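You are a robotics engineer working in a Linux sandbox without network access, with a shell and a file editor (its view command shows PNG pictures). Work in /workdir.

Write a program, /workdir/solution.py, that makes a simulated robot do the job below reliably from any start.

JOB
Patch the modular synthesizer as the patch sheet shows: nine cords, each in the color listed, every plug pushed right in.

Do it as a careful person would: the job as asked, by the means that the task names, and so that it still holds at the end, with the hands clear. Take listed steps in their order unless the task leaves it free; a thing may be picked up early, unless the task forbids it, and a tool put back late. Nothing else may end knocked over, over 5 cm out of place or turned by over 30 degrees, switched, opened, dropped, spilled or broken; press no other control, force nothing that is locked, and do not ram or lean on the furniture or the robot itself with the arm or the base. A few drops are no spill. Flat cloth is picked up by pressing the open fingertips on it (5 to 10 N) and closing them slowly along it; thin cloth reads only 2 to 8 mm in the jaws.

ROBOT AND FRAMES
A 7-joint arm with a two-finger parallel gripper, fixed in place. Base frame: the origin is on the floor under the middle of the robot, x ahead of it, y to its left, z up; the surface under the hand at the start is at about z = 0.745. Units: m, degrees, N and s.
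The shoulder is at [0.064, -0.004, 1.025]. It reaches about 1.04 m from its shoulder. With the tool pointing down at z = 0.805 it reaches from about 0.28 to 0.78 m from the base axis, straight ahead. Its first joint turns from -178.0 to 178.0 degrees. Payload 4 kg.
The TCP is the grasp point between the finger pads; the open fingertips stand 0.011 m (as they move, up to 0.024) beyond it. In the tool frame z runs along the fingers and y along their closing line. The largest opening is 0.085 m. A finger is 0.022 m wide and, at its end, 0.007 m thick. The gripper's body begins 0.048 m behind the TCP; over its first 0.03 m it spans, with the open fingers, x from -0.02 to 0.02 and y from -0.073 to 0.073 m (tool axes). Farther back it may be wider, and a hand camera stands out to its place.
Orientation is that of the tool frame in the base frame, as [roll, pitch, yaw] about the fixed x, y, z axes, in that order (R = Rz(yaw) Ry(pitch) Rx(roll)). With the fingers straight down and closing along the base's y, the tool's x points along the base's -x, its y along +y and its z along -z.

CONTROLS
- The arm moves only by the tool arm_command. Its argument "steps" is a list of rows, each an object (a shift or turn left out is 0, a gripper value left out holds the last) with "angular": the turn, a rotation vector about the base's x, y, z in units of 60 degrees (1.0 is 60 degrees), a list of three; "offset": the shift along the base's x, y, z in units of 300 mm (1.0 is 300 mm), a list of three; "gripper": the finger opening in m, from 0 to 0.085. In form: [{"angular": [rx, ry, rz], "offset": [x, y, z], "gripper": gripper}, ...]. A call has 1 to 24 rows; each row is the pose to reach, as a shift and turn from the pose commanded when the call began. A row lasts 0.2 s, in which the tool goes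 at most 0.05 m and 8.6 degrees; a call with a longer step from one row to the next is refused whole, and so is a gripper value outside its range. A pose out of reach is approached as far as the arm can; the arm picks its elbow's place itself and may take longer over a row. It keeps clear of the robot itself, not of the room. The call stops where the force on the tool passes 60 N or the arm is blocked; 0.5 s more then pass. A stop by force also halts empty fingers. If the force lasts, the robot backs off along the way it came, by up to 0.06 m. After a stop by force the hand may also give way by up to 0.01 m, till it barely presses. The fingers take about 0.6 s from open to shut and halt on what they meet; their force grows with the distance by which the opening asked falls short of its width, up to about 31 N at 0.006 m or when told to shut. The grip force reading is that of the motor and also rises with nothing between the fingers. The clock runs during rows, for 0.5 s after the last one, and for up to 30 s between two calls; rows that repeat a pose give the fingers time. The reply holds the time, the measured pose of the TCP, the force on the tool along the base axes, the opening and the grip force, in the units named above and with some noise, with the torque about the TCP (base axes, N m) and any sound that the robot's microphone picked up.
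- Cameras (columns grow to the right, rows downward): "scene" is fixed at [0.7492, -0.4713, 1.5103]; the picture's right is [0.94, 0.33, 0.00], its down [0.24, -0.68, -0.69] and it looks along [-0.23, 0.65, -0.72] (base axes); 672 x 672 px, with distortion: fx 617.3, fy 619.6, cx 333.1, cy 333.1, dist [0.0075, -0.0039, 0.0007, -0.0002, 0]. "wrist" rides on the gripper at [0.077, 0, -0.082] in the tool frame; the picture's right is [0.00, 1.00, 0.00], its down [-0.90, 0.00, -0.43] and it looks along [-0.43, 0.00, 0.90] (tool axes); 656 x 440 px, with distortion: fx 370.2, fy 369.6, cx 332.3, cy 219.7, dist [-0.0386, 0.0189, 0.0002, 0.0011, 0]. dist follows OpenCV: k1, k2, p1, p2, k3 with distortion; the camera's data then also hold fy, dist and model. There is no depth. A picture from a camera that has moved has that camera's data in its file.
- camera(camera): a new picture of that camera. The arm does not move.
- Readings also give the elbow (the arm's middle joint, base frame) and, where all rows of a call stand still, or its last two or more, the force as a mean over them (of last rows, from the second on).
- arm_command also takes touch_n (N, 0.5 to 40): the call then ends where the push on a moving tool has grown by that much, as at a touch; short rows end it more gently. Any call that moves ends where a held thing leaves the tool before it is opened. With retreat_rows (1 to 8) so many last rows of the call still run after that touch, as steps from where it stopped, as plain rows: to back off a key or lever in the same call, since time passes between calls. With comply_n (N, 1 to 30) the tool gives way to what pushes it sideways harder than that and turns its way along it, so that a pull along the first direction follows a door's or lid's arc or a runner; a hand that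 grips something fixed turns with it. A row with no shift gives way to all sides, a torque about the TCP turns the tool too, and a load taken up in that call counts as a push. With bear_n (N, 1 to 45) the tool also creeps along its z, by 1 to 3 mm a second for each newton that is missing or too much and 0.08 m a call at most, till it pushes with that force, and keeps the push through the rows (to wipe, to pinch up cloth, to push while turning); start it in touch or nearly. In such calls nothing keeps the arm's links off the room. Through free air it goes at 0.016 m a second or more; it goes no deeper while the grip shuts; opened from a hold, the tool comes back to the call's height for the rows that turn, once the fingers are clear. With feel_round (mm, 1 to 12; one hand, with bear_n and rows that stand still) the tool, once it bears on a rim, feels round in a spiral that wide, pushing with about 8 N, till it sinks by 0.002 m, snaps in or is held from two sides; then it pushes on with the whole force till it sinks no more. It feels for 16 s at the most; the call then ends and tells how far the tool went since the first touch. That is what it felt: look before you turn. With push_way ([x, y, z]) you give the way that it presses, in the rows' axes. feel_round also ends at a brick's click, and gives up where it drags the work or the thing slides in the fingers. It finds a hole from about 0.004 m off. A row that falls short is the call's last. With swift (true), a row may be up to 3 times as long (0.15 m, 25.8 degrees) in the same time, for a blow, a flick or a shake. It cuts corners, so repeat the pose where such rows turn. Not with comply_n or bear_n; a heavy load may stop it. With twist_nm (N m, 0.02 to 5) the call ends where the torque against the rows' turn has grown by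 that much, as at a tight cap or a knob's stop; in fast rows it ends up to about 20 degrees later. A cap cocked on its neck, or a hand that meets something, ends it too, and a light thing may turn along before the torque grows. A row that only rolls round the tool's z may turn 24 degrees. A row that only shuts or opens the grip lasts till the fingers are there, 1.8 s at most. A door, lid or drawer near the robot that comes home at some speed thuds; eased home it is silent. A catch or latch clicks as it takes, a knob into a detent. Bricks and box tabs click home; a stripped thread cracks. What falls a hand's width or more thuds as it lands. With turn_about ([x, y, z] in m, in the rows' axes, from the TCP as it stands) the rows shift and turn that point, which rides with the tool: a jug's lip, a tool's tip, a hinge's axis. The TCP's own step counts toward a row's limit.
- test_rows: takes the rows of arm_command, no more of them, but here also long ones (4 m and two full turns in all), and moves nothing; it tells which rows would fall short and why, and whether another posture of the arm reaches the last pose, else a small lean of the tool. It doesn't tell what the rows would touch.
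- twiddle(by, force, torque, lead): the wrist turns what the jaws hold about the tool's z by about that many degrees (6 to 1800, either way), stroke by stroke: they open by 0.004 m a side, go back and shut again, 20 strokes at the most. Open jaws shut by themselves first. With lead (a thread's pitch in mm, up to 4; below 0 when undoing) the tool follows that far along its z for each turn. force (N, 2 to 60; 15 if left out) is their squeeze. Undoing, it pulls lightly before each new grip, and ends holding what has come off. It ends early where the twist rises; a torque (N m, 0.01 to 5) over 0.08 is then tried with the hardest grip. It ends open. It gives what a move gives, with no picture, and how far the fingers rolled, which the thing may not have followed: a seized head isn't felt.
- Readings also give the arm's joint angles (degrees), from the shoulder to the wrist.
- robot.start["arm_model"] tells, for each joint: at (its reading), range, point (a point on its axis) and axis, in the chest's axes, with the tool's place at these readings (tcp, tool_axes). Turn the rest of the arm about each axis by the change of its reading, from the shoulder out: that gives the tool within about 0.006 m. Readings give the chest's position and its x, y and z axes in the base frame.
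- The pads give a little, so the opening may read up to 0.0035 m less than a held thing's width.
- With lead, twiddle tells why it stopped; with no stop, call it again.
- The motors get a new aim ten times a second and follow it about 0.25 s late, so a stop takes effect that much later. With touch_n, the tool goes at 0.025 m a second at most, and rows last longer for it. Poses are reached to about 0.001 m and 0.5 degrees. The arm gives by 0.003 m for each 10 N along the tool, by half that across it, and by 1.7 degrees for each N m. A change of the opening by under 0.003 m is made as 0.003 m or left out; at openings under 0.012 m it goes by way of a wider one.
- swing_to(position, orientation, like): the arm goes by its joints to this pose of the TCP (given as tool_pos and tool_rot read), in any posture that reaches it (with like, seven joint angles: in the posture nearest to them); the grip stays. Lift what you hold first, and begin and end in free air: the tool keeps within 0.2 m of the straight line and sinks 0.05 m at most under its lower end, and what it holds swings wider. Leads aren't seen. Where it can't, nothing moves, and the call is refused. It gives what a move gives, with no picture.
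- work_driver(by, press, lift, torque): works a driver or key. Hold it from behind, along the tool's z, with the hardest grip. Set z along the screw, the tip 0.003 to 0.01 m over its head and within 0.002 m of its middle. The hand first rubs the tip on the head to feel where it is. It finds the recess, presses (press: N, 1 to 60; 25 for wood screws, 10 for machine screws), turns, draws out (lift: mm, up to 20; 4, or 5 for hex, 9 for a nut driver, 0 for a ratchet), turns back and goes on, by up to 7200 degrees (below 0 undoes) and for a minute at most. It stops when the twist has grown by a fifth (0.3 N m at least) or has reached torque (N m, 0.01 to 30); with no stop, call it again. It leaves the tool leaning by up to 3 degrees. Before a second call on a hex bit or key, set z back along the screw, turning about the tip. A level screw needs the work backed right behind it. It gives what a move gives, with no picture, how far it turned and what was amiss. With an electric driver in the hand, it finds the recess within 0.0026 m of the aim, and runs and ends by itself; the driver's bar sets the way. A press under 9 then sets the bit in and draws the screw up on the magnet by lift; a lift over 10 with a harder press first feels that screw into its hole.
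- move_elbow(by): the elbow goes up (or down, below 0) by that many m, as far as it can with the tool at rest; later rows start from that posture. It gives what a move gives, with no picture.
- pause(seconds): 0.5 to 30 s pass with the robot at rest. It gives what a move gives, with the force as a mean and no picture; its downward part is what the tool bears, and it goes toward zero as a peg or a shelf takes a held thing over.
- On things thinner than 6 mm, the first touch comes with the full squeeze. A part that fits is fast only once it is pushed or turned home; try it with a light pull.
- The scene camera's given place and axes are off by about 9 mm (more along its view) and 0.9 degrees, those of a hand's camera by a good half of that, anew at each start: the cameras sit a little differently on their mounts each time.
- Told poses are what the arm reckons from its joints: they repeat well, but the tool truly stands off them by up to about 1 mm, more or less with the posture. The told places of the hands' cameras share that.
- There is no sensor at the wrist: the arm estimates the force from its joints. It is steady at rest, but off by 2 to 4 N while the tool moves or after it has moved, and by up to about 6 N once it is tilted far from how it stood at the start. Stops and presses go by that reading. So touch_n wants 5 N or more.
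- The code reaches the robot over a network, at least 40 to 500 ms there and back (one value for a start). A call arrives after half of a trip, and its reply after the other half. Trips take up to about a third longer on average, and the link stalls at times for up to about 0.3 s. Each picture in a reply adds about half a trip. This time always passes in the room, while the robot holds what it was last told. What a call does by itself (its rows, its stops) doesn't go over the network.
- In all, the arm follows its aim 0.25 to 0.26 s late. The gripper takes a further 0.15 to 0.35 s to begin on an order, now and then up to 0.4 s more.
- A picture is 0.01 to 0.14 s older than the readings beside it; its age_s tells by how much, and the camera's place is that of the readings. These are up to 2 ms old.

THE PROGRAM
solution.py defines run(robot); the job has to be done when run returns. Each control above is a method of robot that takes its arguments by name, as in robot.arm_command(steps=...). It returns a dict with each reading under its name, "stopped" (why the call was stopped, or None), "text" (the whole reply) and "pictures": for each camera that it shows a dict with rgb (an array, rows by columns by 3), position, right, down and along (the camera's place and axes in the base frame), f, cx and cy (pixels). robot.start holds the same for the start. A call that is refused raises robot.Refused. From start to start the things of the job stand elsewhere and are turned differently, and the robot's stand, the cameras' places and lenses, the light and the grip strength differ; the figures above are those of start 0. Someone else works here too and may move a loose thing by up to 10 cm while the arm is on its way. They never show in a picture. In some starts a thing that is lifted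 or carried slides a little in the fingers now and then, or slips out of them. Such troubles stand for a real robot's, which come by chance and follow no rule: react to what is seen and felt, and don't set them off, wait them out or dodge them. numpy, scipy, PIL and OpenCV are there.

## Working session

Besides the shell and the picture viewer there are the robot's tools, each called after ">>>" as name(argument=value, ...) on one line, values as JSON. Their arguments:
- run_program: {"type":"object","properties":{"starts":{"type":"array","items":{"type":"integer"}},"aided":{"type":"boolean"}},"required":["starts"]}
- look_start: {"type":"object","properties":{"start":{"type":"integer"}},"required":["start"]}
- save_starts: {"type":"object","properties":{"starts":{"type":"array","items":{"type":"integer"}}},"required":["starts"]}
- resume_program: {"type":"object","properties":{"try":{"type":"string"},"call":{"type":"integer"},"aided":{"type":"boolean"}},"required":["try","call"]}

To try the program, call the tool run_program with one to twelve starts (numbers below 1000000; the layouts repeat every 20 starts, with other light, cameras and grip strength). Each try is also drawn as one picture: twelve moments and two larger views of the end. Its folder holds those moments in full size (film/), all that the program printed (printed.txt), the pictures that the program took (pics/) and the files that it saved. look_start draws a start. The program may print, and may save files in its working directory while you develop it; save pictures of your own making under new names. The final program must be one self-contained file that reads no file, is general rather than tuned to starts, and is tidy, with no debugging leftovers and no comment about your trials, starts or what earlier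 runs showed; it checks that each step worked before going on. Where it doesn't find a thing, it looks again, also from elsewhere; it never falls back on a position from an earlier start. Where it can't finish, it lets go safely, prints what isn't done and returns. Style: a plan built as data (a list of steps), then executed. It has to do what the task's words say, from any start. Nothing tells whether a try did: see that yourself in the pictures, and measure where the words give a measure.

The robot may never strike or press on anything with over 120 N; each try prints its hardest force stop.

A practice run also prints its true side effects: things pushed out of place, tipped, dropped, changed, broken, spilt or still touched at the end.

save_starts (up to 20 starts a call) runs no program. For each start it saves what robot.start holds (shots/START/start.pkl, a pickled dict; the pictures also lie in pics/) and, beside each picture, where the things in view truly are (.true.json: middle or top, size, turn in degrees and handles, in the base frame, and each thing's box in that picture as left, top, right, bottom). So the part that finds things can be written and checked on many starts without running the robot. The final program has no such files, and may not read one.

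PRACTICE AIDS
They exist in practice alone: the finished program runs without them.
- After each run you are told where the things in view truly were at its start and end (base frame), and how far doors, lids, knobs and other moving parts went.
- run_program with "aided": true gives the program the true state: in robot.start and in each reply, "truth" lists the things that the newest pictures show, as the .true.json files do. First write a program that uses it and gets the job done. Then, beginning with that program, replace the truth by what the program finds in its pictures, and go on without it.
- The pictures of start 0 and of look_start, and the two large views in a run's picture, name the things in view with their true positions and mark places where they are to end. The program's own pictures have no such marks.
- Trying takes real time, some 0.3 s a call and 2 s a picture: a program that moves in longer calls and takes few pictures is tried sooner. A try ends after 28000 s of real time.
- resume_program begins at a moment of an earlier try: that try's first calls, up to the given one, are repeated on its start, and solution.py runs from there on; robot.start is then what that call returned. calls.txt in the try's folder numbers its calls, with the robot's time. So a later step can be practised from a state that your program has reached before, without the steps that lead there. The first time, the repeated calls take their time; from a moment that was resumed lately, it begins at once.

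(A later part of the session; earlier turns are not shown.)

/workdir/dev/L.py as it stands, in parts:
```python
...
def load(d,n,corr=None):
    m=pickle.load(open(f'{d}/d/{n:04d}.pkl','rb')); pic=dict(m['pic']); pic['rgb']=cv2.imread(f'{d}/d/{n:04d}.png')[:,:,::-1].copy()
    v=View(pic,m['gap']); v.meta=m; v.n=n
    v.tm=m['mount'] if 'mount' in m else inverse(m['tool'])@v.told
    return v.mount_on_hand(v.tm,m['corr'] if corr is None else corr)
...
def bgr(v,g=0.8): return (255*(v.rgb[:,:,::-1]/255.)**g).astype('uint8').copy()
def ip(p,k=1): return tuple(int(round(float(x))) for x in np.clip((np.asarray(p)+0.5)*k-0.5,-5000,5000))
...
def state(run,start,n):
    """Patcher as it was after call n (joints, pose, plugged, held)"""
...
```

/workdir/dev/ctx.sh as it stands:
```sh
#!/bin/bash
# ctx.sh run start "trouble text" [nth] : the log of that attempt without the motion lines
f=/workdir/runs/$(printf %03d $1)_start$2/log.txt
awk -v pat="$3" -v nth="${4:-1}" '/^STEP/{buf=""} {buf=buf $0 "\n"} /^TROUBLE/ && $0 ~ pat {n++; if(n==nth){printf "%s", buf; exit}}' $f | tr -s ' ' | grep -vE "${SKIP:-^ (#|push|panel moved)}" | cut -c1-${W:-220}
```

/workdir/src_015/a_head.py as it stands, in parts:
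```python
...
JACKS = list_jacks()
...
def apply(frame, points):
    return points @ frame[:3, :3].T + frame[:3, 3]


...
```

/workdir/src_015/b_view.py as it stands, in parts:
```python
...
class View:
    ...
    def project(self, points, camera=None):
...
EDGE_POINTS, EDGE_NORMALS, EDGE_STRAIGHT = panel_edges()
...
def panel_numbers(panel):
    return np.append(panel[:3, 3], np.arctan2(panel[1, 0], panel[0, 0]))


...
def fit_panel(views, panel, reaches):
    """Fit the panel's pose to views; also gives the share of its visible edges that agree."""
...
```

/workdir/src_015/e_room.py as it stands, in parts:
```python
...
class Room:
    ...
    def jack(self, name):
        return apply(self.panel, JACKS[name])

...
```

```bash
cd /workdir; SKIP='^ (push|panel moved|#[0-9]+ (look|scene))' W=250 dev/ctx.sh 15 14 "could not carry" | tail -5;  grep -h "out of reach" runs/015_*/log.txt | tr -s ' ' | sed -E 's/t=.*0\.0[0-9]+ \[/[/; s/, approached as far as the arm can//; s/\(1 is at the shoulder\)//' | cut -c1-150 | awk 'NR%3==1' | head -14; grep -c "out of reach" runs/015_*/log.txt | tr '\n' ' '; grep -h "swing refused" runs/015_*/log.txt | cut -c1-120 | sort | uniq -c; for s in 3 14 12; do SKIP='^ (push|panel moved|free|#[0-9]+ (look|scene))' W=130 dev/ctx.sh 15 $s "finds no way" | tail -9; done
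```

```text
 #36 rows24 t=67.0 w=60 [0.5393, 0.1685, 1.0968] [-0.4 0.3 -0.1] F [0.2, 1.4, -0.2] 0.0092 [ -9 3 -18 112 -39 28 -58]
 #37 rows16 t=70.8 w=66 [0.3705, 0.2933, 1.0963] [ 0. -0.7 -0.6] F [-0.5, 1.4, -0.5] 0.0092 [ -13 -17 -48 123 -23 24 -101]
 #40 rows14 t=74.4 w=73 [0.3672, 0.3585, 1.0386] [ 3.9 -70.3 61.5] F [-0.5, 0.8, 0.1] 0.0092 [ -52 -10 -101 124 17 10 -148] out of reach, approached as far as the arm can: row 8 (row 8: the arm would meet the robot's body; short by 0.013 m and 0.0 de
 #41 rows3 t=75.6 w=74 [0.3672, 0.3584, 1.0386] [ 0. -0.1 0. ] F [-0.4, 0.8, 0.0] 0.0092 [ -52 -10 -101 124 17 10 -148]
TROUBLE the arm could not carry the plug all the way
 #1167 rows3 [-13 75 -28 2 15 111 -55] out of reach: row 1 (row 1: joint 4 at its end ; short by 0.01 m and 0.0 degrees)
 #930 rows3 [ 5 88 -66 145 175 110 -113] out of reach: row 1 (row 1: joint 4, 5 at its end ; short by 0.035 m and 0.0 degrees)
 #935 rows2 [ 2 100 -84 145 176 112 -92] out of reach: row 1 (row 1: joint 4, 5 at its end ; short by 0.04 m and 0.0 degrees)
 #729 rows6 [ 2 70 -50 145 -7 -90 48] out of reach: row 5 (row 5: joint 4 at its end ; short by 0.005 m and 0.0 degrees)
 #845 rows4 [-25 112 -85 145 -6 -87 108] out of reach: row 1 (row 1: joint 4 at its end ; short by 0.029 m and 0.0 degrees)
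 #850 rows2 [-24 106 -85 145 -10 -87 103] out of reach: row 1 (row 1: joint 4 at its end ; short by 0.04 m and 0.0 degrees)
 #1227 rows6 [ 15 64 -37 145 -2 -89 35] out of reach: row 5 (row 5: joint 4 at its end ; short by 0.011 m and 0.0 degrees)
 #141 rows4 [-24 91 -68 145 0 -69 85] out of reach: row 1 (row 1: joint 4 at its end ; short by 0.032 m and 0.0 degrees)
 #152 rows3 [-132 93 -83 145 -12 -52 101] out of reach: row 2 (row 2: joint 4 at its end ; short by 0.034 m and 0.0 degrees)
runs/015_start0/log.txt:3 runs/015_start12/log.txt:4 runs/015_start14/log.txt:13 runs/015_start2/log.txt:4 runs/015_start3/log.txt:1 runs/015_start4/log.txt:0 runs/015_start5/log.txt:0 runs/015_start7/log.txt:2      19 swing refused it found no way there; nothing moved
 #73 rows6 t=108.5 w=119 [0.0973, -0.4479, 0.9187] [ 0.4 -0.4 -0.3] F [-1.5, -0.3, 3.0] 0.0159 [-96 19 5 116 -40 36 86]
 search [70, 72, 74] [ -57. -101. -39.][ 0.2 -0.6 -0.8]0.29 [-246. -225. -41.][-0.4 -0.2 -0.9]0.42
 #75 rows3 t=111.0 w=122 [0.0971, -0.4476, 1.0033] [-0.2 0.3 0. ] F [-2.4, -2.4, 2.6] 0.0159 [-92 11 9 108 -30 49 73]
 #76 swing t=115.5 w=124 [0.2424, -0.3705, 1.0997] [-0.6 -0. 0.3] F [-3.4, 0.6, 3.3] 0.0159 [-65 -15 0 130 -2 15 2]
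 #77 rows1 t=116.5 w=125 [0.2424, -0.3707, 1.0993] [-0. -0.2 -0.4] F [-3.3, 0.7, 3.4] 0.0159 [-65 -15 0 130 -2 15 2]
 #78 swing t=117.3 w=125 [0.2424, -0.3707, 1.0994] [-0.6 -0.2 0. ] F [-3.3, 0.8, 3.4] 0.0159 [-65 -15 0 130 -2 15 2]
 #79 rows1 t=118.2 w=126 [0.2424, -0.3707, 1.0994] [0. 0. 0.] F [-3.3, 0.8, 3.4] 0.0159 [-65 -15 0 130 -2 15 2]
 #80 swing t=119.1 w=126 [0.2424, -0.3707, 1.0994] [-0.6 -0.2 0. ] F [-3.2, 0.7, 3.4] 0.0159 [-65 -15 0 130 -2 15 2]
TROUBLE the arm finds no way to its goal
STEP put a yellow plug into CLOCK: BAR 0
 #845 rows4 t=1182.0 w=1515 [0.4958, 0.2656, 0.8475] [ 1.3 1.1 -144.4] F [0.1, 2.9, -1.0] 0.016 [-25 112 -85 145 -6 -87 108] out o
 #846 rows4 t=1183.0 w=1516 [0.4967, 0.2669, 0.8529] [ 0.9 1.3 -139. ] F [-0.2, 1.9, 1.0] 0.016 [-25 110 -85 145 -7 -87 106] out o
 #847 rows4 t=1183.9 w=1516 [0.4993, 0.267, 0.8642] [ 2.600e+00 1.000e-01 -1.277e+02] F [-0.8, 1.9, -0.6] 0.016 [-24 106 -85 145 -
TROUBLE the arm finds no way to its goal
STEP put a blue plug into SHAPE: OUT 0
 #930 rows3 t=1291.7 w=1640 [0.4538, 0.3449, 0.8857] [ 1.000e-01 0.000e+00 -1.039e+02] F [1.8, 5.3, 1.5] 0.0159 [ 5 88 -66 145 175
 #931 rows3 t=1293.2 w=1641 [0.4554, 0.3461, 0.8967] [ 1.6 1.2 -92.9] F [3.2, 5.2, 1.1] 0.0159 [ 3 94 -75 145 176 111 -102] out of
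 #932 rows3 t=1294.6 w=1642 [0.4566, 0.3477, 0.9075] [ 1.2 1.6 -82.1] F [1.2, 5.1, 0.9] 0.0159 [ 2 100 -84 145 176 112 -91] out of
TROUBLE the arm finds no way to its goal
```

```bash
cd /workdir; W=420 dev/ctx.sh 15 2 "not to be made out" 1; W=300 dev/ctx.sh 15 2 "not to be made out" 2;  W=300 dev/ctx.sh 15 4 "no blue cord" 1; W=330 dev/ctx.sh 15 0 "did not get" 1; W=300 dev/ctx.sh 15 0 "did not get" 2;  dev/ctx.sh 15 4 "do not agree"; grep calibrated runs/015_*/log.txt | tr -s ' ' | awk '{print $1, $(NF-1), $NF}' | cut -c9-| tr '\n' ' '
```

```text
STEP put a red plug into LEVEL: OUT 0
survey [1046, 1048, 1050, 1052] [('r', 106, -96, False, 0), ('r', 93, -95, False, 0), ('r', 32, -84, False, 0), ('r', 46, -74, False, 0), ('r', 59, -73, False, 0), ('r', 76, -101, False, 0)]
 choices [33.2, 35.5, 23.2]
 free fit [1054, 1056] gaps [24.4 19.8 16.2] tilt 8.5 misfit 3.42 spread 14
 free fit [1054, 1056, 1058] gaps [20.3 12.9 3.8] tilt 22.3 misfit 3.36 spread 40
 free fit [1054, 1056, 1058, 1060] gaps [21.1 14.6 7.4] tilt 17.5 misfit 3.20 spread 55
TROUBLE the plug is not to be made out where it was
STEP put a red plug into LEVEL: OUT 1
survey [1067, 1069, 1073, 1075] [('r', 32, -85, False, 0), ('r', 93, -95, False, 0), ('r', 106, -96, False, 0), ('r', 59, -74, False, 0), ('r', 46, -74, False, 0), ('r', 77, -103, False, 0)]
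 choices [37.7, 37.0, 35.0]
 free fit [1077, 1079] gaps [14.6 10.9 8.9] tilt 4.6 misfit 3.04 spread 25
 free fit [1077, 1079, 1081] gaps [13.1 8. 3.5] tilt 10.8 misfit 3.18 spread 42
 free fit [1077, 1079, 1081, 1083] gaps [17.7 11.6 5.3] tilt 15.3 misfit 3.29 spread 57
TROUBLE the plug is not to be made out where it was
STEP put a blue plug into STEPS: PITCH 0
survey [913, 915, 917, 919] [('b', -299, 30, True, 0), ('b', -304, 65, True, 0), ('r', 33, -159, False, 0), ('r', 17, -127, True, 0)]
 choices []
survey [921, 923, 925, 927, 929, 931] [('b', -299, 30, True, 0), ('b', -304, 65, True, 0), ('r', 33, -159, False, 0), ('r', 18, -126, True, 0)]
 choices []
TROUBLE no blue cord can be taken
STEP put a blue plug into STEPS: PITCH 0
survey [1122, 1124, 1126, 1128, 1130] [('y', -23, -140, False, 0), ('r', -296, -155, True, 0), ('b', 273, -178, True, 0), ('r', -299, -190, True, 0), ('b', 271, -165, True, 0)]
 choices [21.4, 28.4]
 free fit [1132, 1134] gaps [3.2 0.9 1.6] tilt -1.8 misfit 0.23 spread 40
 free fit [1132, 1134, 1136] gaps [ 1.6 -0. 2.1] tilt -5.2 misfit 0.21 spread 41
 take [ 262. -175. -46.] [-0.97 0.24 -0.09] misfit 0.21 near 0.08 76 1 [ 0. -0. 1.] 18.0
TROUBLE the fingers did not get the plug
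STEP put a blue plug into STEPS: PITCH 1
survey [1147, 1149, 1151, 1153] [('y', -23, -140, False, 0), ('r', -298, -155, True, 0), ('r', -301, -190, True, 0), ('b', 271, -165, True, 0), ('b', 276, -179, True, 0)]
 choices [35.0, 27.3]
 free fit [1155, 1157] gaps [4.3 1.4 1.3] tilt 0.4 misfit 0.26 spread 40
 free fit [1155, 1157, 1159] gaps [2.4 0.4 1.9] tilt -3.5 misfit 0.25 spread 41
 take [ 262. -175. -46.] [-0.97 0.25 -0. ] misfit 0.32 near 0.16 76 1 [ 0. -0. 1.] 18.2
TROUBLE the fingers did not get the plug
STEP find the synthesizer 0
panel 1.0
calibrated [ 0.6869 0.3494 0.7603 -0.87 ] [-0.0046 -0.0135 0.0252 -0.0096 0.0116 0.0073] 0.2368 0.4329
TROUBLE the pictures of the panel and the fingers do not agree
_start0/log.txt:calibrated 0.8056 0.9834 _start12/log.txt:calibrated 0.6757 0.9756 _start14/log.txt:calibrated 0.8158 0.9932 _start2/log.txt:calibrated 0.8158 0.9937 _start3/log.txt:calibrated 0.8571 0.9705 _start4/log.txt:calibrated 0.2368 0.4329 _start4/log.txt:calibrated 0.9688 0.985 _start5/log.txt:calibrated 0.7222 0.9771 _start7/log.txt:calibrated 0.7778 0.7826 
```

```bash
cd /workdir; python dev/m.py 15 2 3 0.65 1046 1048 1050 1052 1061 1075; cp v/a.png v/b.png;  python dev/m.py 15 0 3 0.65 1132 1136 1139; cp v/a.png v/c.png; n=$(grep -B3 -m1 "TROUBLE the panel is not" runs/015_start7/log.txt | grep -oE "#[0-9]+ look" | tr -dc 0-9); echo $n;  grep "panel moved" runs/015_start7/log.txt | awk '{printf "%s ", $NF}' | cut -c1-600; python dev/m.py 15 7 3 0.65 $((n-2)) $n $((n+1)); python -c "
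import cv2,numpy as np
cv2.imwrite('v/a.png',np.vstack([cv2.imread('v/b.png'),cv2.imread('v/c.png'),cv2.imread('v/a.png')]))"
```

```text
706
0.9814 0.9634 0.9958 0.9803 0.9873 1.0 0.9742 0.9772 0.9239 0.932 0.9604 0.9852 0.9784 0.9696 0.9701 0.9856 0.9941 0.9526 0.9596 0.9665 0.9728 0.96 0.9615 0.9736 0.9871 0.3106 0.376 0.6058 0.3512 0.5566 0.4935 0.3798 0.3874 0.45 0.3731 0.2987 0.25 0.2895 0.9951 0.9745 0.8875 0.9 0.5747 0.5113 0.5333 0.375 0.4074 0.5143 0.9696 0.9694 0.8235 0.8456 0.3837 0.4335 0.3299 0.4085 0.2299 0.0 0.2637 0.2875 0.328 0.2957 0.3069 0.2579 0.2811 0.3109 0.2 0.3253 0.2953 0.3879 0.3363 Traceback (most recent call last):
  File "/workdir/dev/m.py", line 10, in <module>
    f=glob.glob(f'{d}/d/{int(n):04d}*.png')[0]; im=cv2.imread(f)
      ~~~~~~~~~~~~~~~~~~~~~~~~~~~~~~~~~~~~~^^^
IndexError: list index out of range
```

View /workdir/v/a.png

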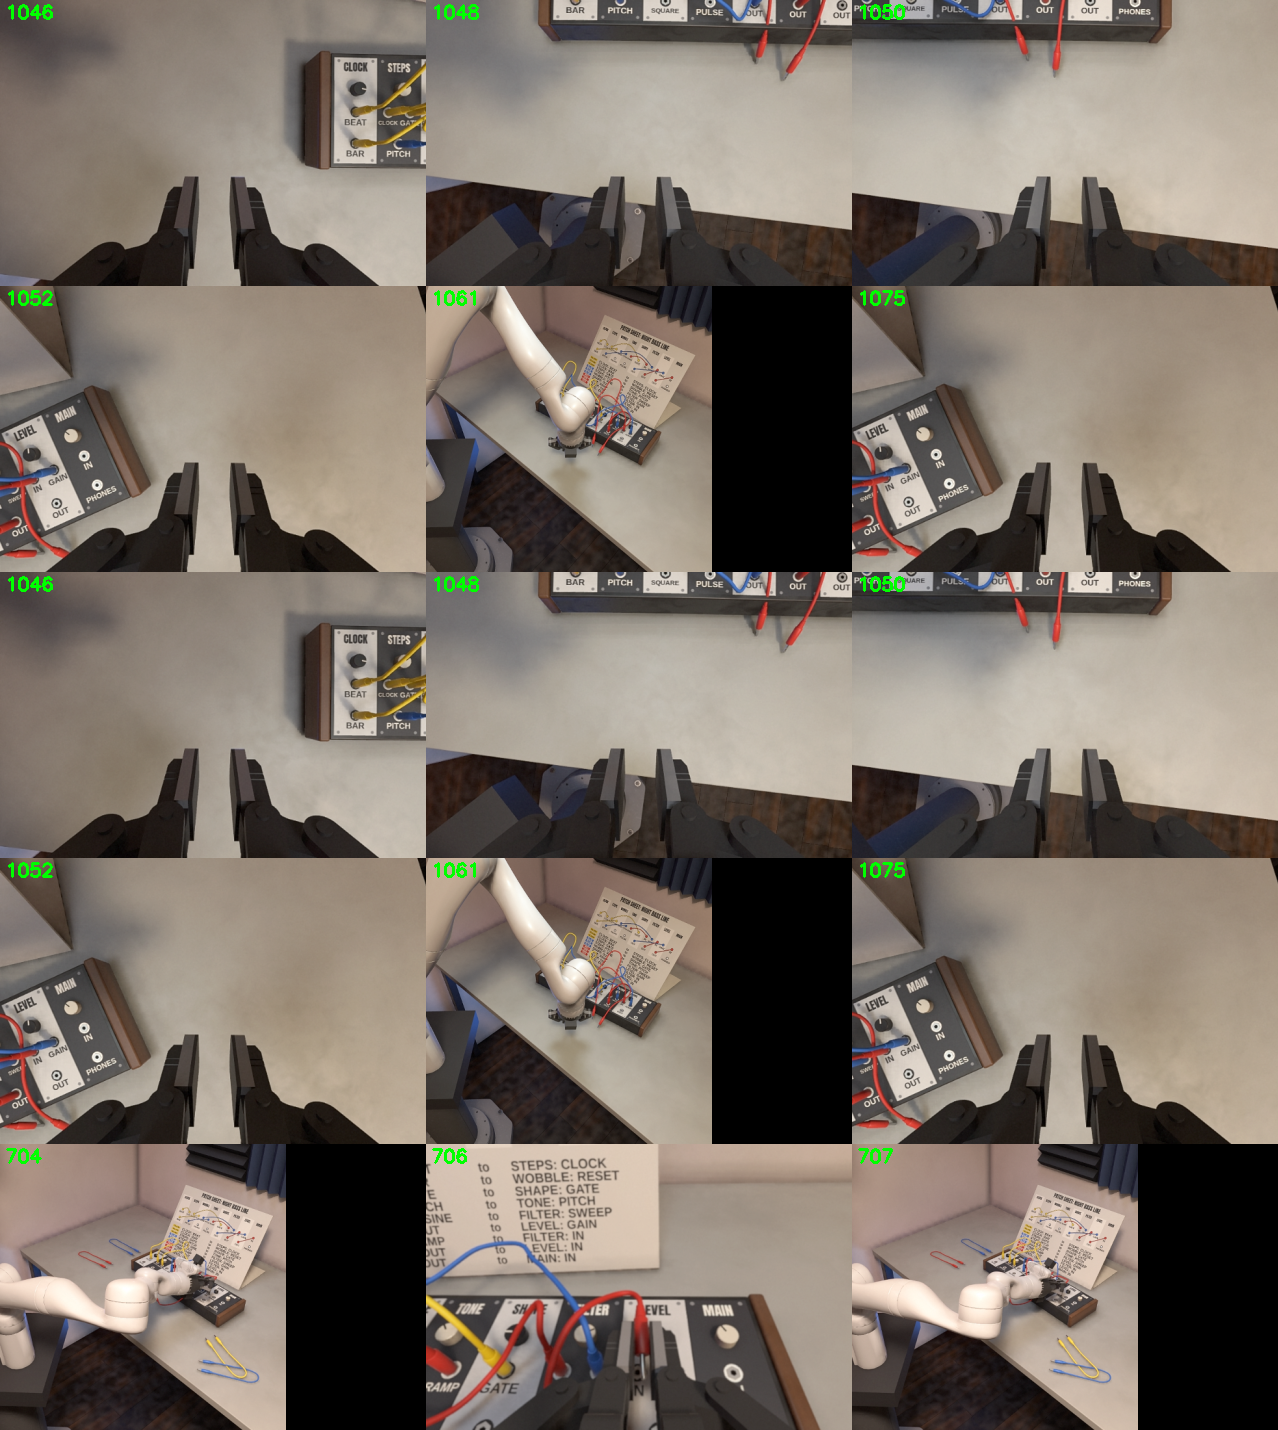

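```bash
cd /workdir; grep -E "panel moved|^RESULT |calibrated" runs/015_start7/log.txt | tr -s ' ' | awk '/panel/{last=$0} /RESULT/{print $2,$3,last} /calib/{print}' | cut -c1-120 | head -16; grep -E "^survey|^STEP" runs/015_start2/log.txt | sed -E "s/survey \[[^]]*\]//; s/\('[yb]'[^)]*\),? ?//g" | cut -c1-170 | awk '/STEP/{s=$0; next} {print substr(s,12,32), $0}' | head -11
cd dev; cat > t17.py <<'E'
from L import *
p=state(15,7,706); v=load(p.d,706)
for r in ((0.003,0.0015),(0.006,0.003,0.0015),(0.012,0.006,0.003,0.0015)):
    P,s=fit_panel([v],p.room.panel,r); print(s,(apply(P,JACKS['LEVEL: IN'])-p.room.jack('LEVEL: IN'))@P[:3,:3]*1e3, np.degrees(panel_numbers(P)[3]-panel_numbers(p.room.panel)[3]))
im=cv2.resize(bgr(v),None,fx=1.5,fy=1.5)
for q in v.project(apply(p.room.panel,EDGE_POINTS)): cv2.circle(im,ip(q,1.5),1,(0,255,0),-1)
cv2.imwrite('/workdir/v/a.png',im[250:])
E
python t17.py
```

```text
calibrated [ 0.5892 0.3767 0.7943 -0.8071] [ 0.0004 -0.0045 -0.012 -0.0071 -0.0013 0.0081] 0.7778 0.7826
CLOCK: BEAT  panel moved [-1.7459 1.7379 0.8235] 0.9634
CLOCK: BEAT  panel moved [-1.7308 1.51 0.4044] 0.9873
CLOCK: BEAT  panel moved [-1.5965 2.0224 1.5932] 0.9772
STEPS: CLOCK  panel moved [-1.9805 1.1767 0.1143] 0.932
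TONE: RAMP  panel moved [-1.7167 1.4481 0.2928] 0.9852
FILTER: IN  panel moved [-1.6862 1.63 0.0829] 0.9696
WOBBLE: SINE  panel moved [-1.9676 1.993 0.2156] 0.9856
WOBBLE: SINE  panel moved [-1.8803 1.5766 0.3983] 0.9596
FILTER: SWEEP  panel moved [-1.613 1.578 -0.1649] 0.9728
STEPS: GATE  panel moved [-2.1351 1.1459 0.1435] 0.9615
SHAPE: GATE  panel moved [-1.7491 1.4508 -0.1041] 0.9871
LEVEL: IN  panel moved [-3.9597 0.1778 -0.1501] 0.4935
CLOCK: BAR  panel moved [-5.4272 -0.1424 0.8056] 0.9745
WOBBLE: RESET  panel moved [-5.0405 -0.1755 0.6364] 0.9
SHAPE: OUT  panel moved [-4.2786 0.4128 0.0146] 0.5113
yellow plug into CLOCK: BEAT 0  [('r', 30, -260, True, 0), ('r', -305, -95, True, 0), ('r', -52, -189, True, 0), ('r', -313, -60, True, 0), ('r', 43, -226, True, 0), ('r', -57, -225, True, 0), ]
red plug into TONE: RAMP 0  [('r', 29, -260, True, 0), ('r', -305, -95, True, 0), ('r', -313, -60, True, 0), ('r', -53, -189, True, 0), ('r', 43, -226, True, 0), ('r', -56, -225, True, 0), ]
blue plug into WOBBLE: SINE 0  [('r', 30, -260, True, 0), ('r', 43, -226, True, 0), ('r', -51, -189, True, 0), ('r', -57, -225, True, 0), ]
yellow plug into STEPS: GATE 0  [('r', 43, -226, True, 0), ('r', 30, -260, True, 0), ('r', -52, -189, True, 0), ('r', -57, -225, True, 0), ]
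red plug into LEVEL: IN 0  [('r', 43, -226, True, 0), ('r', 30, -260, True, 0), ('r', -53, -189, True, 0), ('r', -56, -225, True, 0), ]
yellow plug into CLOCK: BAR 0  [('r', 93, -95, False, 0), ('r', 80, -95, False, 0), ('r', 106, -95, False, 0), ('r', 45, -74, False, 0), ('r', 32, -74, False, 0)]
yellow plug into CLOCK: BAR 1  [('r', 106, -95, False, 0), ('r', 18, -84, False, 0), ('r', 93, -95, False, 0), ('r', 80, -94, False, 0), ('r', 45, -74, False, 0), ('r', 32, -74, False, 0), ('r', 77, -
blue plug into SHAPE: OUT 0  [('r', 106, -95, False, 0), ('r', 18, -84, False, 0), ('r', 80, -94, False, 0), ('r', 93, -95, False, 0), ('r', 45, -74, False, 0), ('r', 31, -74, False, 0), ('r', 76, -
blue plug into STEPS: PITCH 0  [('r', 79, -94, False, 0), ('r', 106, -95, False, 0), ('r', 93, -95, False, 0), ('r', 32, -84, False, 0), ('r', 46, -74, False, 0), ('r', 59, -73, False, 0)]
red plug into LEVEL: OUT 0  [('r', 106, -96, False, 0), ('r', 93, -95, False, 0), ('r', 32, -84, False, 0), ('r', 46, -74, False, 0), ('r', 59, -73, False, 0), ('r', 76, -101, False, 0)]
red plug into LEVEL: OUT 1  [('r', 32, -85, False, 0), ('r', 93, -95, False, 0), ('r', 106, -96, False, 0), ('r', 59, -74, False, 0), ('r', 46, -74, False, 0), ('r', 77, -103, False, 0)]
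0.2537313432835821 [-2.423  -0.8519 -0.0021] 0.6856387913383902
0.9375 [-3.5005 -5.8742  0.0131] -0.9432720049782592
0.9296875 [-3.5068 -5.8355 -0.0098] -0.9239525395556161
```

View /workdir/v/a.png

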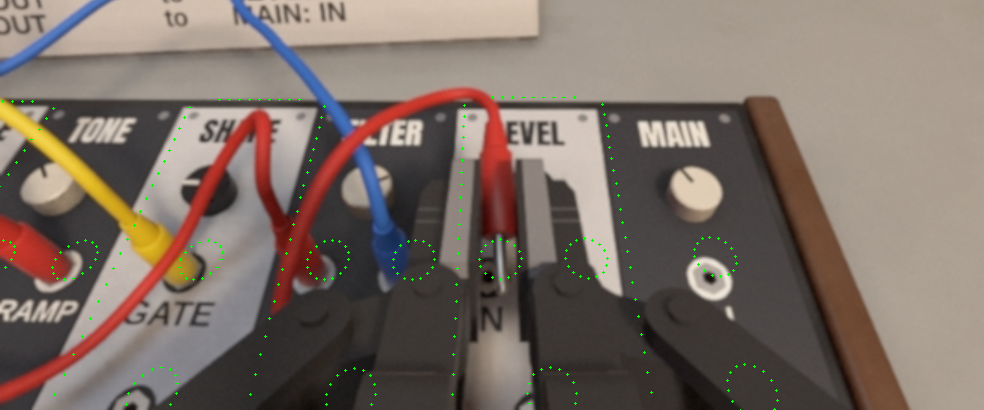

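```bash
cd /workdir; awk '/^STEP put a red plug into LEVEL: IN 0/{f=1} /^STEP put a yellow plug into CLOCK: BAR/{f=0} f' runs/015_start2/log.txt | tr -s ' ' | grep -vE "^ (#[0-9]+ (rows|look|swing)|push|panel|free fit|path)" | cut -c1-200 | tr '\n' '|' | cut -c1-1500; echo; awk '/^RESULT SHAPE: GATE/{f=1} /TROUBLE the panel is not/{exit} f' runs/015_start7/log.txt | tr -s ' ' | grep -E "rows|swing" | sed -E 's/ w=[0-9]+//' | awk -F'F ' '{split($2,a,/[][, ]+/); m=sqrt(a[2]^2+a[3]^2+a[4]^2); if(m>7) print}' | cut -c1-150 | head; awk '/^STEP put a yellow plug into SHAPE: GATE 0/{f=1} /^RESULT SHAPE: GATE/{exit} f' runs/015_start7/log.txt | tr -s ' ' | grep -E "rows10|push" | tail -12 | cut -c1-130
```

```text
STEP put a red plug into LEVEL: IN 0|survey [491, 493, 495, 497, 501] [('r', 43, -226, True, 0), ('y', 296, -131, True, 0), ('b', -293, 3, True, 0), ('r', 30, -260, True, 0), ('y', 294, -167, True, 0), ('r', -53, -189, True, 0), ('b', -2| choices [17.7, 6.0, 4.3, 4.3]| take [ -69. -223. -46.] [-0.99 0.11 -0. ] misfit 0.27 near 0.20 68 1 [-0. 0. 1.] 0.0| held [-0.0127 -0.0005 0.03 ] [-9.258e-01 8.000e-04 3.779e-01] 0.0093 38.9| landing [-0.0506 -0.16 -0.0508] 0.0| #515 scene| #517 scene| #519 scene|RESULT LEVEL: IN snap (3.6, 0) load 13.3 surface 0.0008| #565 scene|STEP put a red plug into FILTER: OUT 0| search [567, 569, 571] [ -36. -144. -46.][-1. -0.1 -0.1]0.27 [ 37. -88. -38.][ 0.1 -0.5 -0.8]0.40| take [ -37. -144. -46.] [-1. -0.08 -0. ] misfit 0.23 near 0.20 68 1 [-0. 0. 1.] 0.0| held [-0.012 0.0004 0.0298] [-0.9261 0.0074 0.3771] 0.0093 39.0| #584 scene| #586 scene|RESULT FILTER: OUT NO SNAP (0, 0) load 21.9 surface None| relief 0.0064|RESULT2 FILTER: OUT snap load 15.4 0.0064 0.0064| #636 scene|STEP put a red plug into LEVEL: IN 0|STEP put a red plug into FILTER: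 OUT 0|

 #705 rows3 t=933.4 [0.6564, 0.2736, 0.8471] [-0.4 1.6 0.5] F [-3.3, 4.5, 5.1] 0.0092 [-28 79 -63 114 3 -37 70]
 push [ 0.3 -0. -0.1] [0.1 0.1 0.7] [-3.3 -0.2 3.4] 0.0092
 push [-0.3 -0.2 -1.7] [-0.4 -0.1 1.1] [-3.2 0. 3.4] 0.0092
 push [-0.3 1. -3.6] [-0.5 1.1 1.2] [-2.6 2.7 4.7] 0.0092
 push [-0.3 1.1 -5.4] [-0.6 1.6 1.4] [-4.6 1.8 5.5] 0.0092
 push [-0.3 1. -5.9] [-0.8 2. 2.9] [-5.3 3.3 6.2] 0.0092
 push [-0.3 1. -7.9] [-0.7 3.1 2.9] [-5.9 4. 5.3] 0.0092
 push [-0.2 -0. -0.7] [-0.7 3.8 4.2] [-3.9 5.5 5.4] 0.0092
 push [-0.2 -0.1 -1.2] [-0.7 4.3 5.7] [-4.4 4.6 7.6] 0.0092
 push [ 0.1 -0.1 -2.3] [-0.2 4.9 6.6] [-3.7 4.4 8.9] 0.0092
 push [ 0.1 -0. -3.2] [0. 5.6 7.8] [-4.1 6.1 10.1] 0.0092
 push [ 0. -0.2 -4.3] [0.2 6. 8.6] [-5.2 8.1 10.1] 0.0092
 push [ 0.1 -0.5 -5.6] [0.5 6.3 9.3] [-3.6 8.3 10.8] 0.0092
```

```bash
cd /workdir; CROP=100,120,560,510 python dev/m.py 15 2 3 0.65 495 515 517 519 565 569; cp v/a.png v/b.png; awk '/^STEP put a red plug into LEVEL: IN 0/{f=1} /TROUBLE the panel is not/{exit} f' runs/015_start7/log.txt | grep -oE "#[0-9]+ (look|scene)" | tr '\n' ' '; cd dev; cat > t18.py <<'E'
from L import *
p=state(15,7,706)
for f in sorted(glob.glob(p.d+'/d/*.pkl')):
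    n=int(os.path.basename(f)[:4])
    if n<22 or 640<n<707:
        v=load(p.d,n,None if n>22 else load(p.d,706).meta['corr']); P,s=fit_panel([v],p.room.panel,(0.008,0.003,0.0015))
        if s>0.5: print(n,'%.2f'%s,((P[:3,3]-p.room.panel[:3,3])@P[:3,:3]*1e3).round(1), '%.2f'%np.degrees(panel_numbers(P)[3]-panel_numbers(p.room.panel)[3]))
E
python t18.py
```

```text
#675 look #677 look #679 look #681 look #683 look #685 look #687 look #689 look #691 look #694 look #699 look #700 scene #702 scene #704 scene #706 look 1 0.95 [ 0.5 -0.8  0.3] 0.01
4 0.99 [ 0.3 -0.3  0.8] 0.03
6 0.99 [-0.9 -0.1  1.4] 0.06
8 0.96 [-0.5  0.  -0.6] 0.01
10 0.98 [ 0.1  0.2 -1.1] 0.02
12 0.98 [ 0.   0.5 -0.8] -0.10
16 1.00 [ 0.2 -0.1 -0.2] 0.07
18 0.99 [-0.2 -0.6  1.1] 0.04
643 0.94 [ 0.1 -0.1 -0.2] -0.06
648 0.98 [-2.3 -0.5 -0.2] 0.16
650 0.98 [-2.3 -0.3 -0.1] 0.15
668 0.96 [-2.1 -0.4 -0. ] 0.16
670 0.98 [-2.4 -0.5 -0. ] 0.15
675 0.99 [ 0.1  0.4 -0.1] -0.12
679 0.99 [ 0.1 -0.4 -0.4] 0.12
681 1.00 [ 0.2 -0.9  1.2] 0.10
685 0.98 [-0.5 -0.7  2.4] -0.00
689 0.95 [-0.3 -0.4 -0.6] 0.17
699 0.84 [-1.6 -4.5 -0. ] -1.05
706 0.94 [-3.5 -3.9 -0. ] -0.95
```

View /workdir/v/b.png

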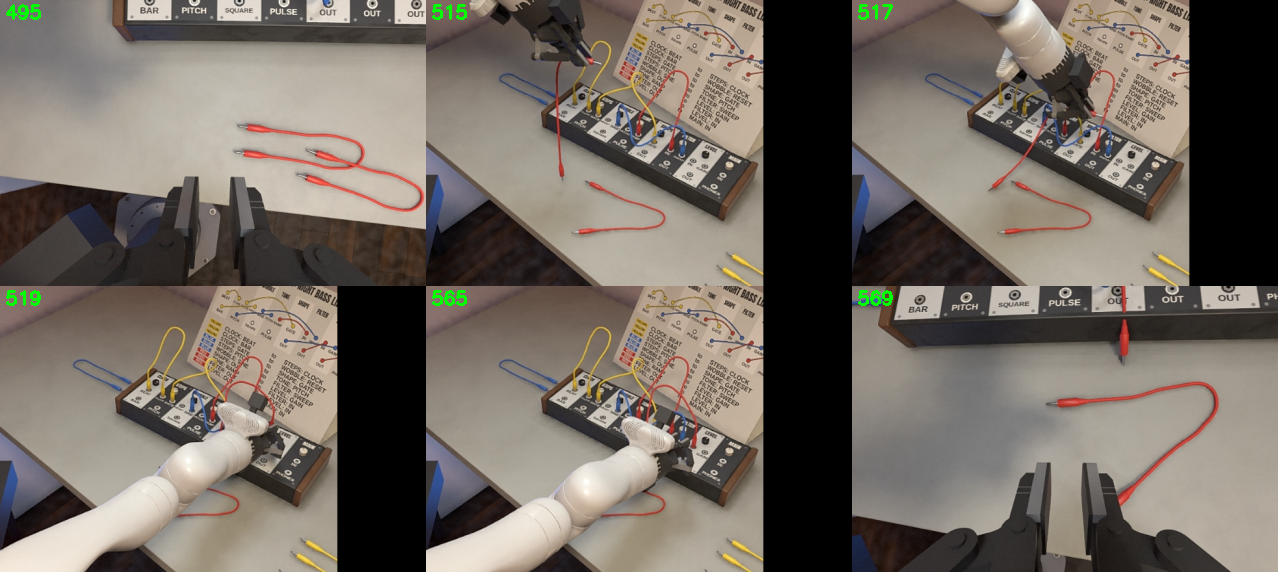

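```bash
cd /workdir; awk '/^    #686 /{f=1} /^    #700 /{exit} f' runs/015_start7/log.txt | tr -s ' ' | grep -v "free fit" | cut -c1-170; python dev/m.py 15 7 3 0.65 689 691 694 699 700 673
```

```text
 #686 rows19 t=902.4 w=1223 [0.5328, 0.1075, 0.8465] [0.2 0.1 0.5] F [-1.7, 3.4, -1.0] 0.0163 [ 12 34 -3 100 6 41 -28]
 #687 look [ 0.7 0.2 -0.1] [-0.1 0.1 0. ]
 #688 rows7 t=904.6 w=1224 [0.5543, 0.2358, 0.8461] [-0.4 0.5 -0.5] F [-1.8, 0.8, -1.3] 0.0163 [ 26 41 -1 86 6 49 -41]
 #689 look [-0.7 0.2 -0.2] [-0.1 0.1 0. ]
 #690 rows7 t=907.2 w=1226 [0.5791, 0.1638, 0.8055] [ 0.4 -0.6 -0.1] F [-1.0, 0.0, 0.5] 0.0163 [ 10 60 -7 56 -3 83 -24]
 #691 look [ 0.8 -0.4 -0. ] [-0. -0.5 -0.1]
 take [ 128. -167. -46.] [-0.81 -0.59 -0. ] misfit 0.29 near 0.24 68 1 [-0. 0. 1.] 0.0
 #692 rows4 t=908.9 w=1228 [0.5781, 0.1648, 0.7713] [-0.3 0.5 0.8] F [-0.6, 0.4, 4.1] 0.0163 [ 10 64 -7 56 -3 80 -23]
 #693 rows1 t=910.2 w=1229 [0.5783, 0.1639, 0.7714] [-0.1 -0.4 0.9] F [0.3, -1.2, 3.7] 0.0092 [ 10 64 -7 56 -3 80 -23]
 #694 look [-0.1 -0.3 0.6] [-0.2 0. -0.2]
 held [-0.0121 -0.0003 0.0297] [-0.9272 0.0037 0.3745] 0.0092 30.6
 #695 rows3 t=911.5 w=1231 [0.5774, 0.1646, 0.8107] [-0.9 0.7 -0.7] F [0.1, -1.0, -0.8] 0.0092 [ 10 60 -7 56 -3 84 -24]
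 paths 120 ok 45 best margin 22.4478
 path 5 2.2692 16.371
 landing [-0.0672 -0.14 -0.0508] 1.0
 #696 rows24 t=917.3 w=1245 [0.6801, 0.1431, 1.0607] [-1.2 0.5 1.4] F [-1.5, 5.3, -3.5] 0.0092 [ -2 30 -32 74 31 56 106]
 #697 rows24 t=922.6 w=1253 [0.4518, 0.319, 1.1002] [-1.6 0.7 -0.2] F [-2.8, 2.5, 1.5] 0.0092 [ -1 12 -53 96 24 50 106]
 #698 rows2 t=923.6 w=1254 [0.4518, 0.319, 1.1002] [-1.6 0.7 -0.2] F [-2.7, 2.4, 1.6] 0.0092 [ -1 12 -53 96 24 50 106]
 #699 look [-1.3 0.1 -0.6] [-0.5 -0.3 0.2]Traceback (most recent call last):
  File "/workdir/dev/m.py", line 10, in <module>
    f=glob.glob(f'{d}/d/{int(n):04d}*.png')[0]; im=cv2.imread(f)
      ~~~~~~~~~~~~~~~~~~~~~~~~~~~~~~~~~~~~~^^^
IndexError: list index out of range
```

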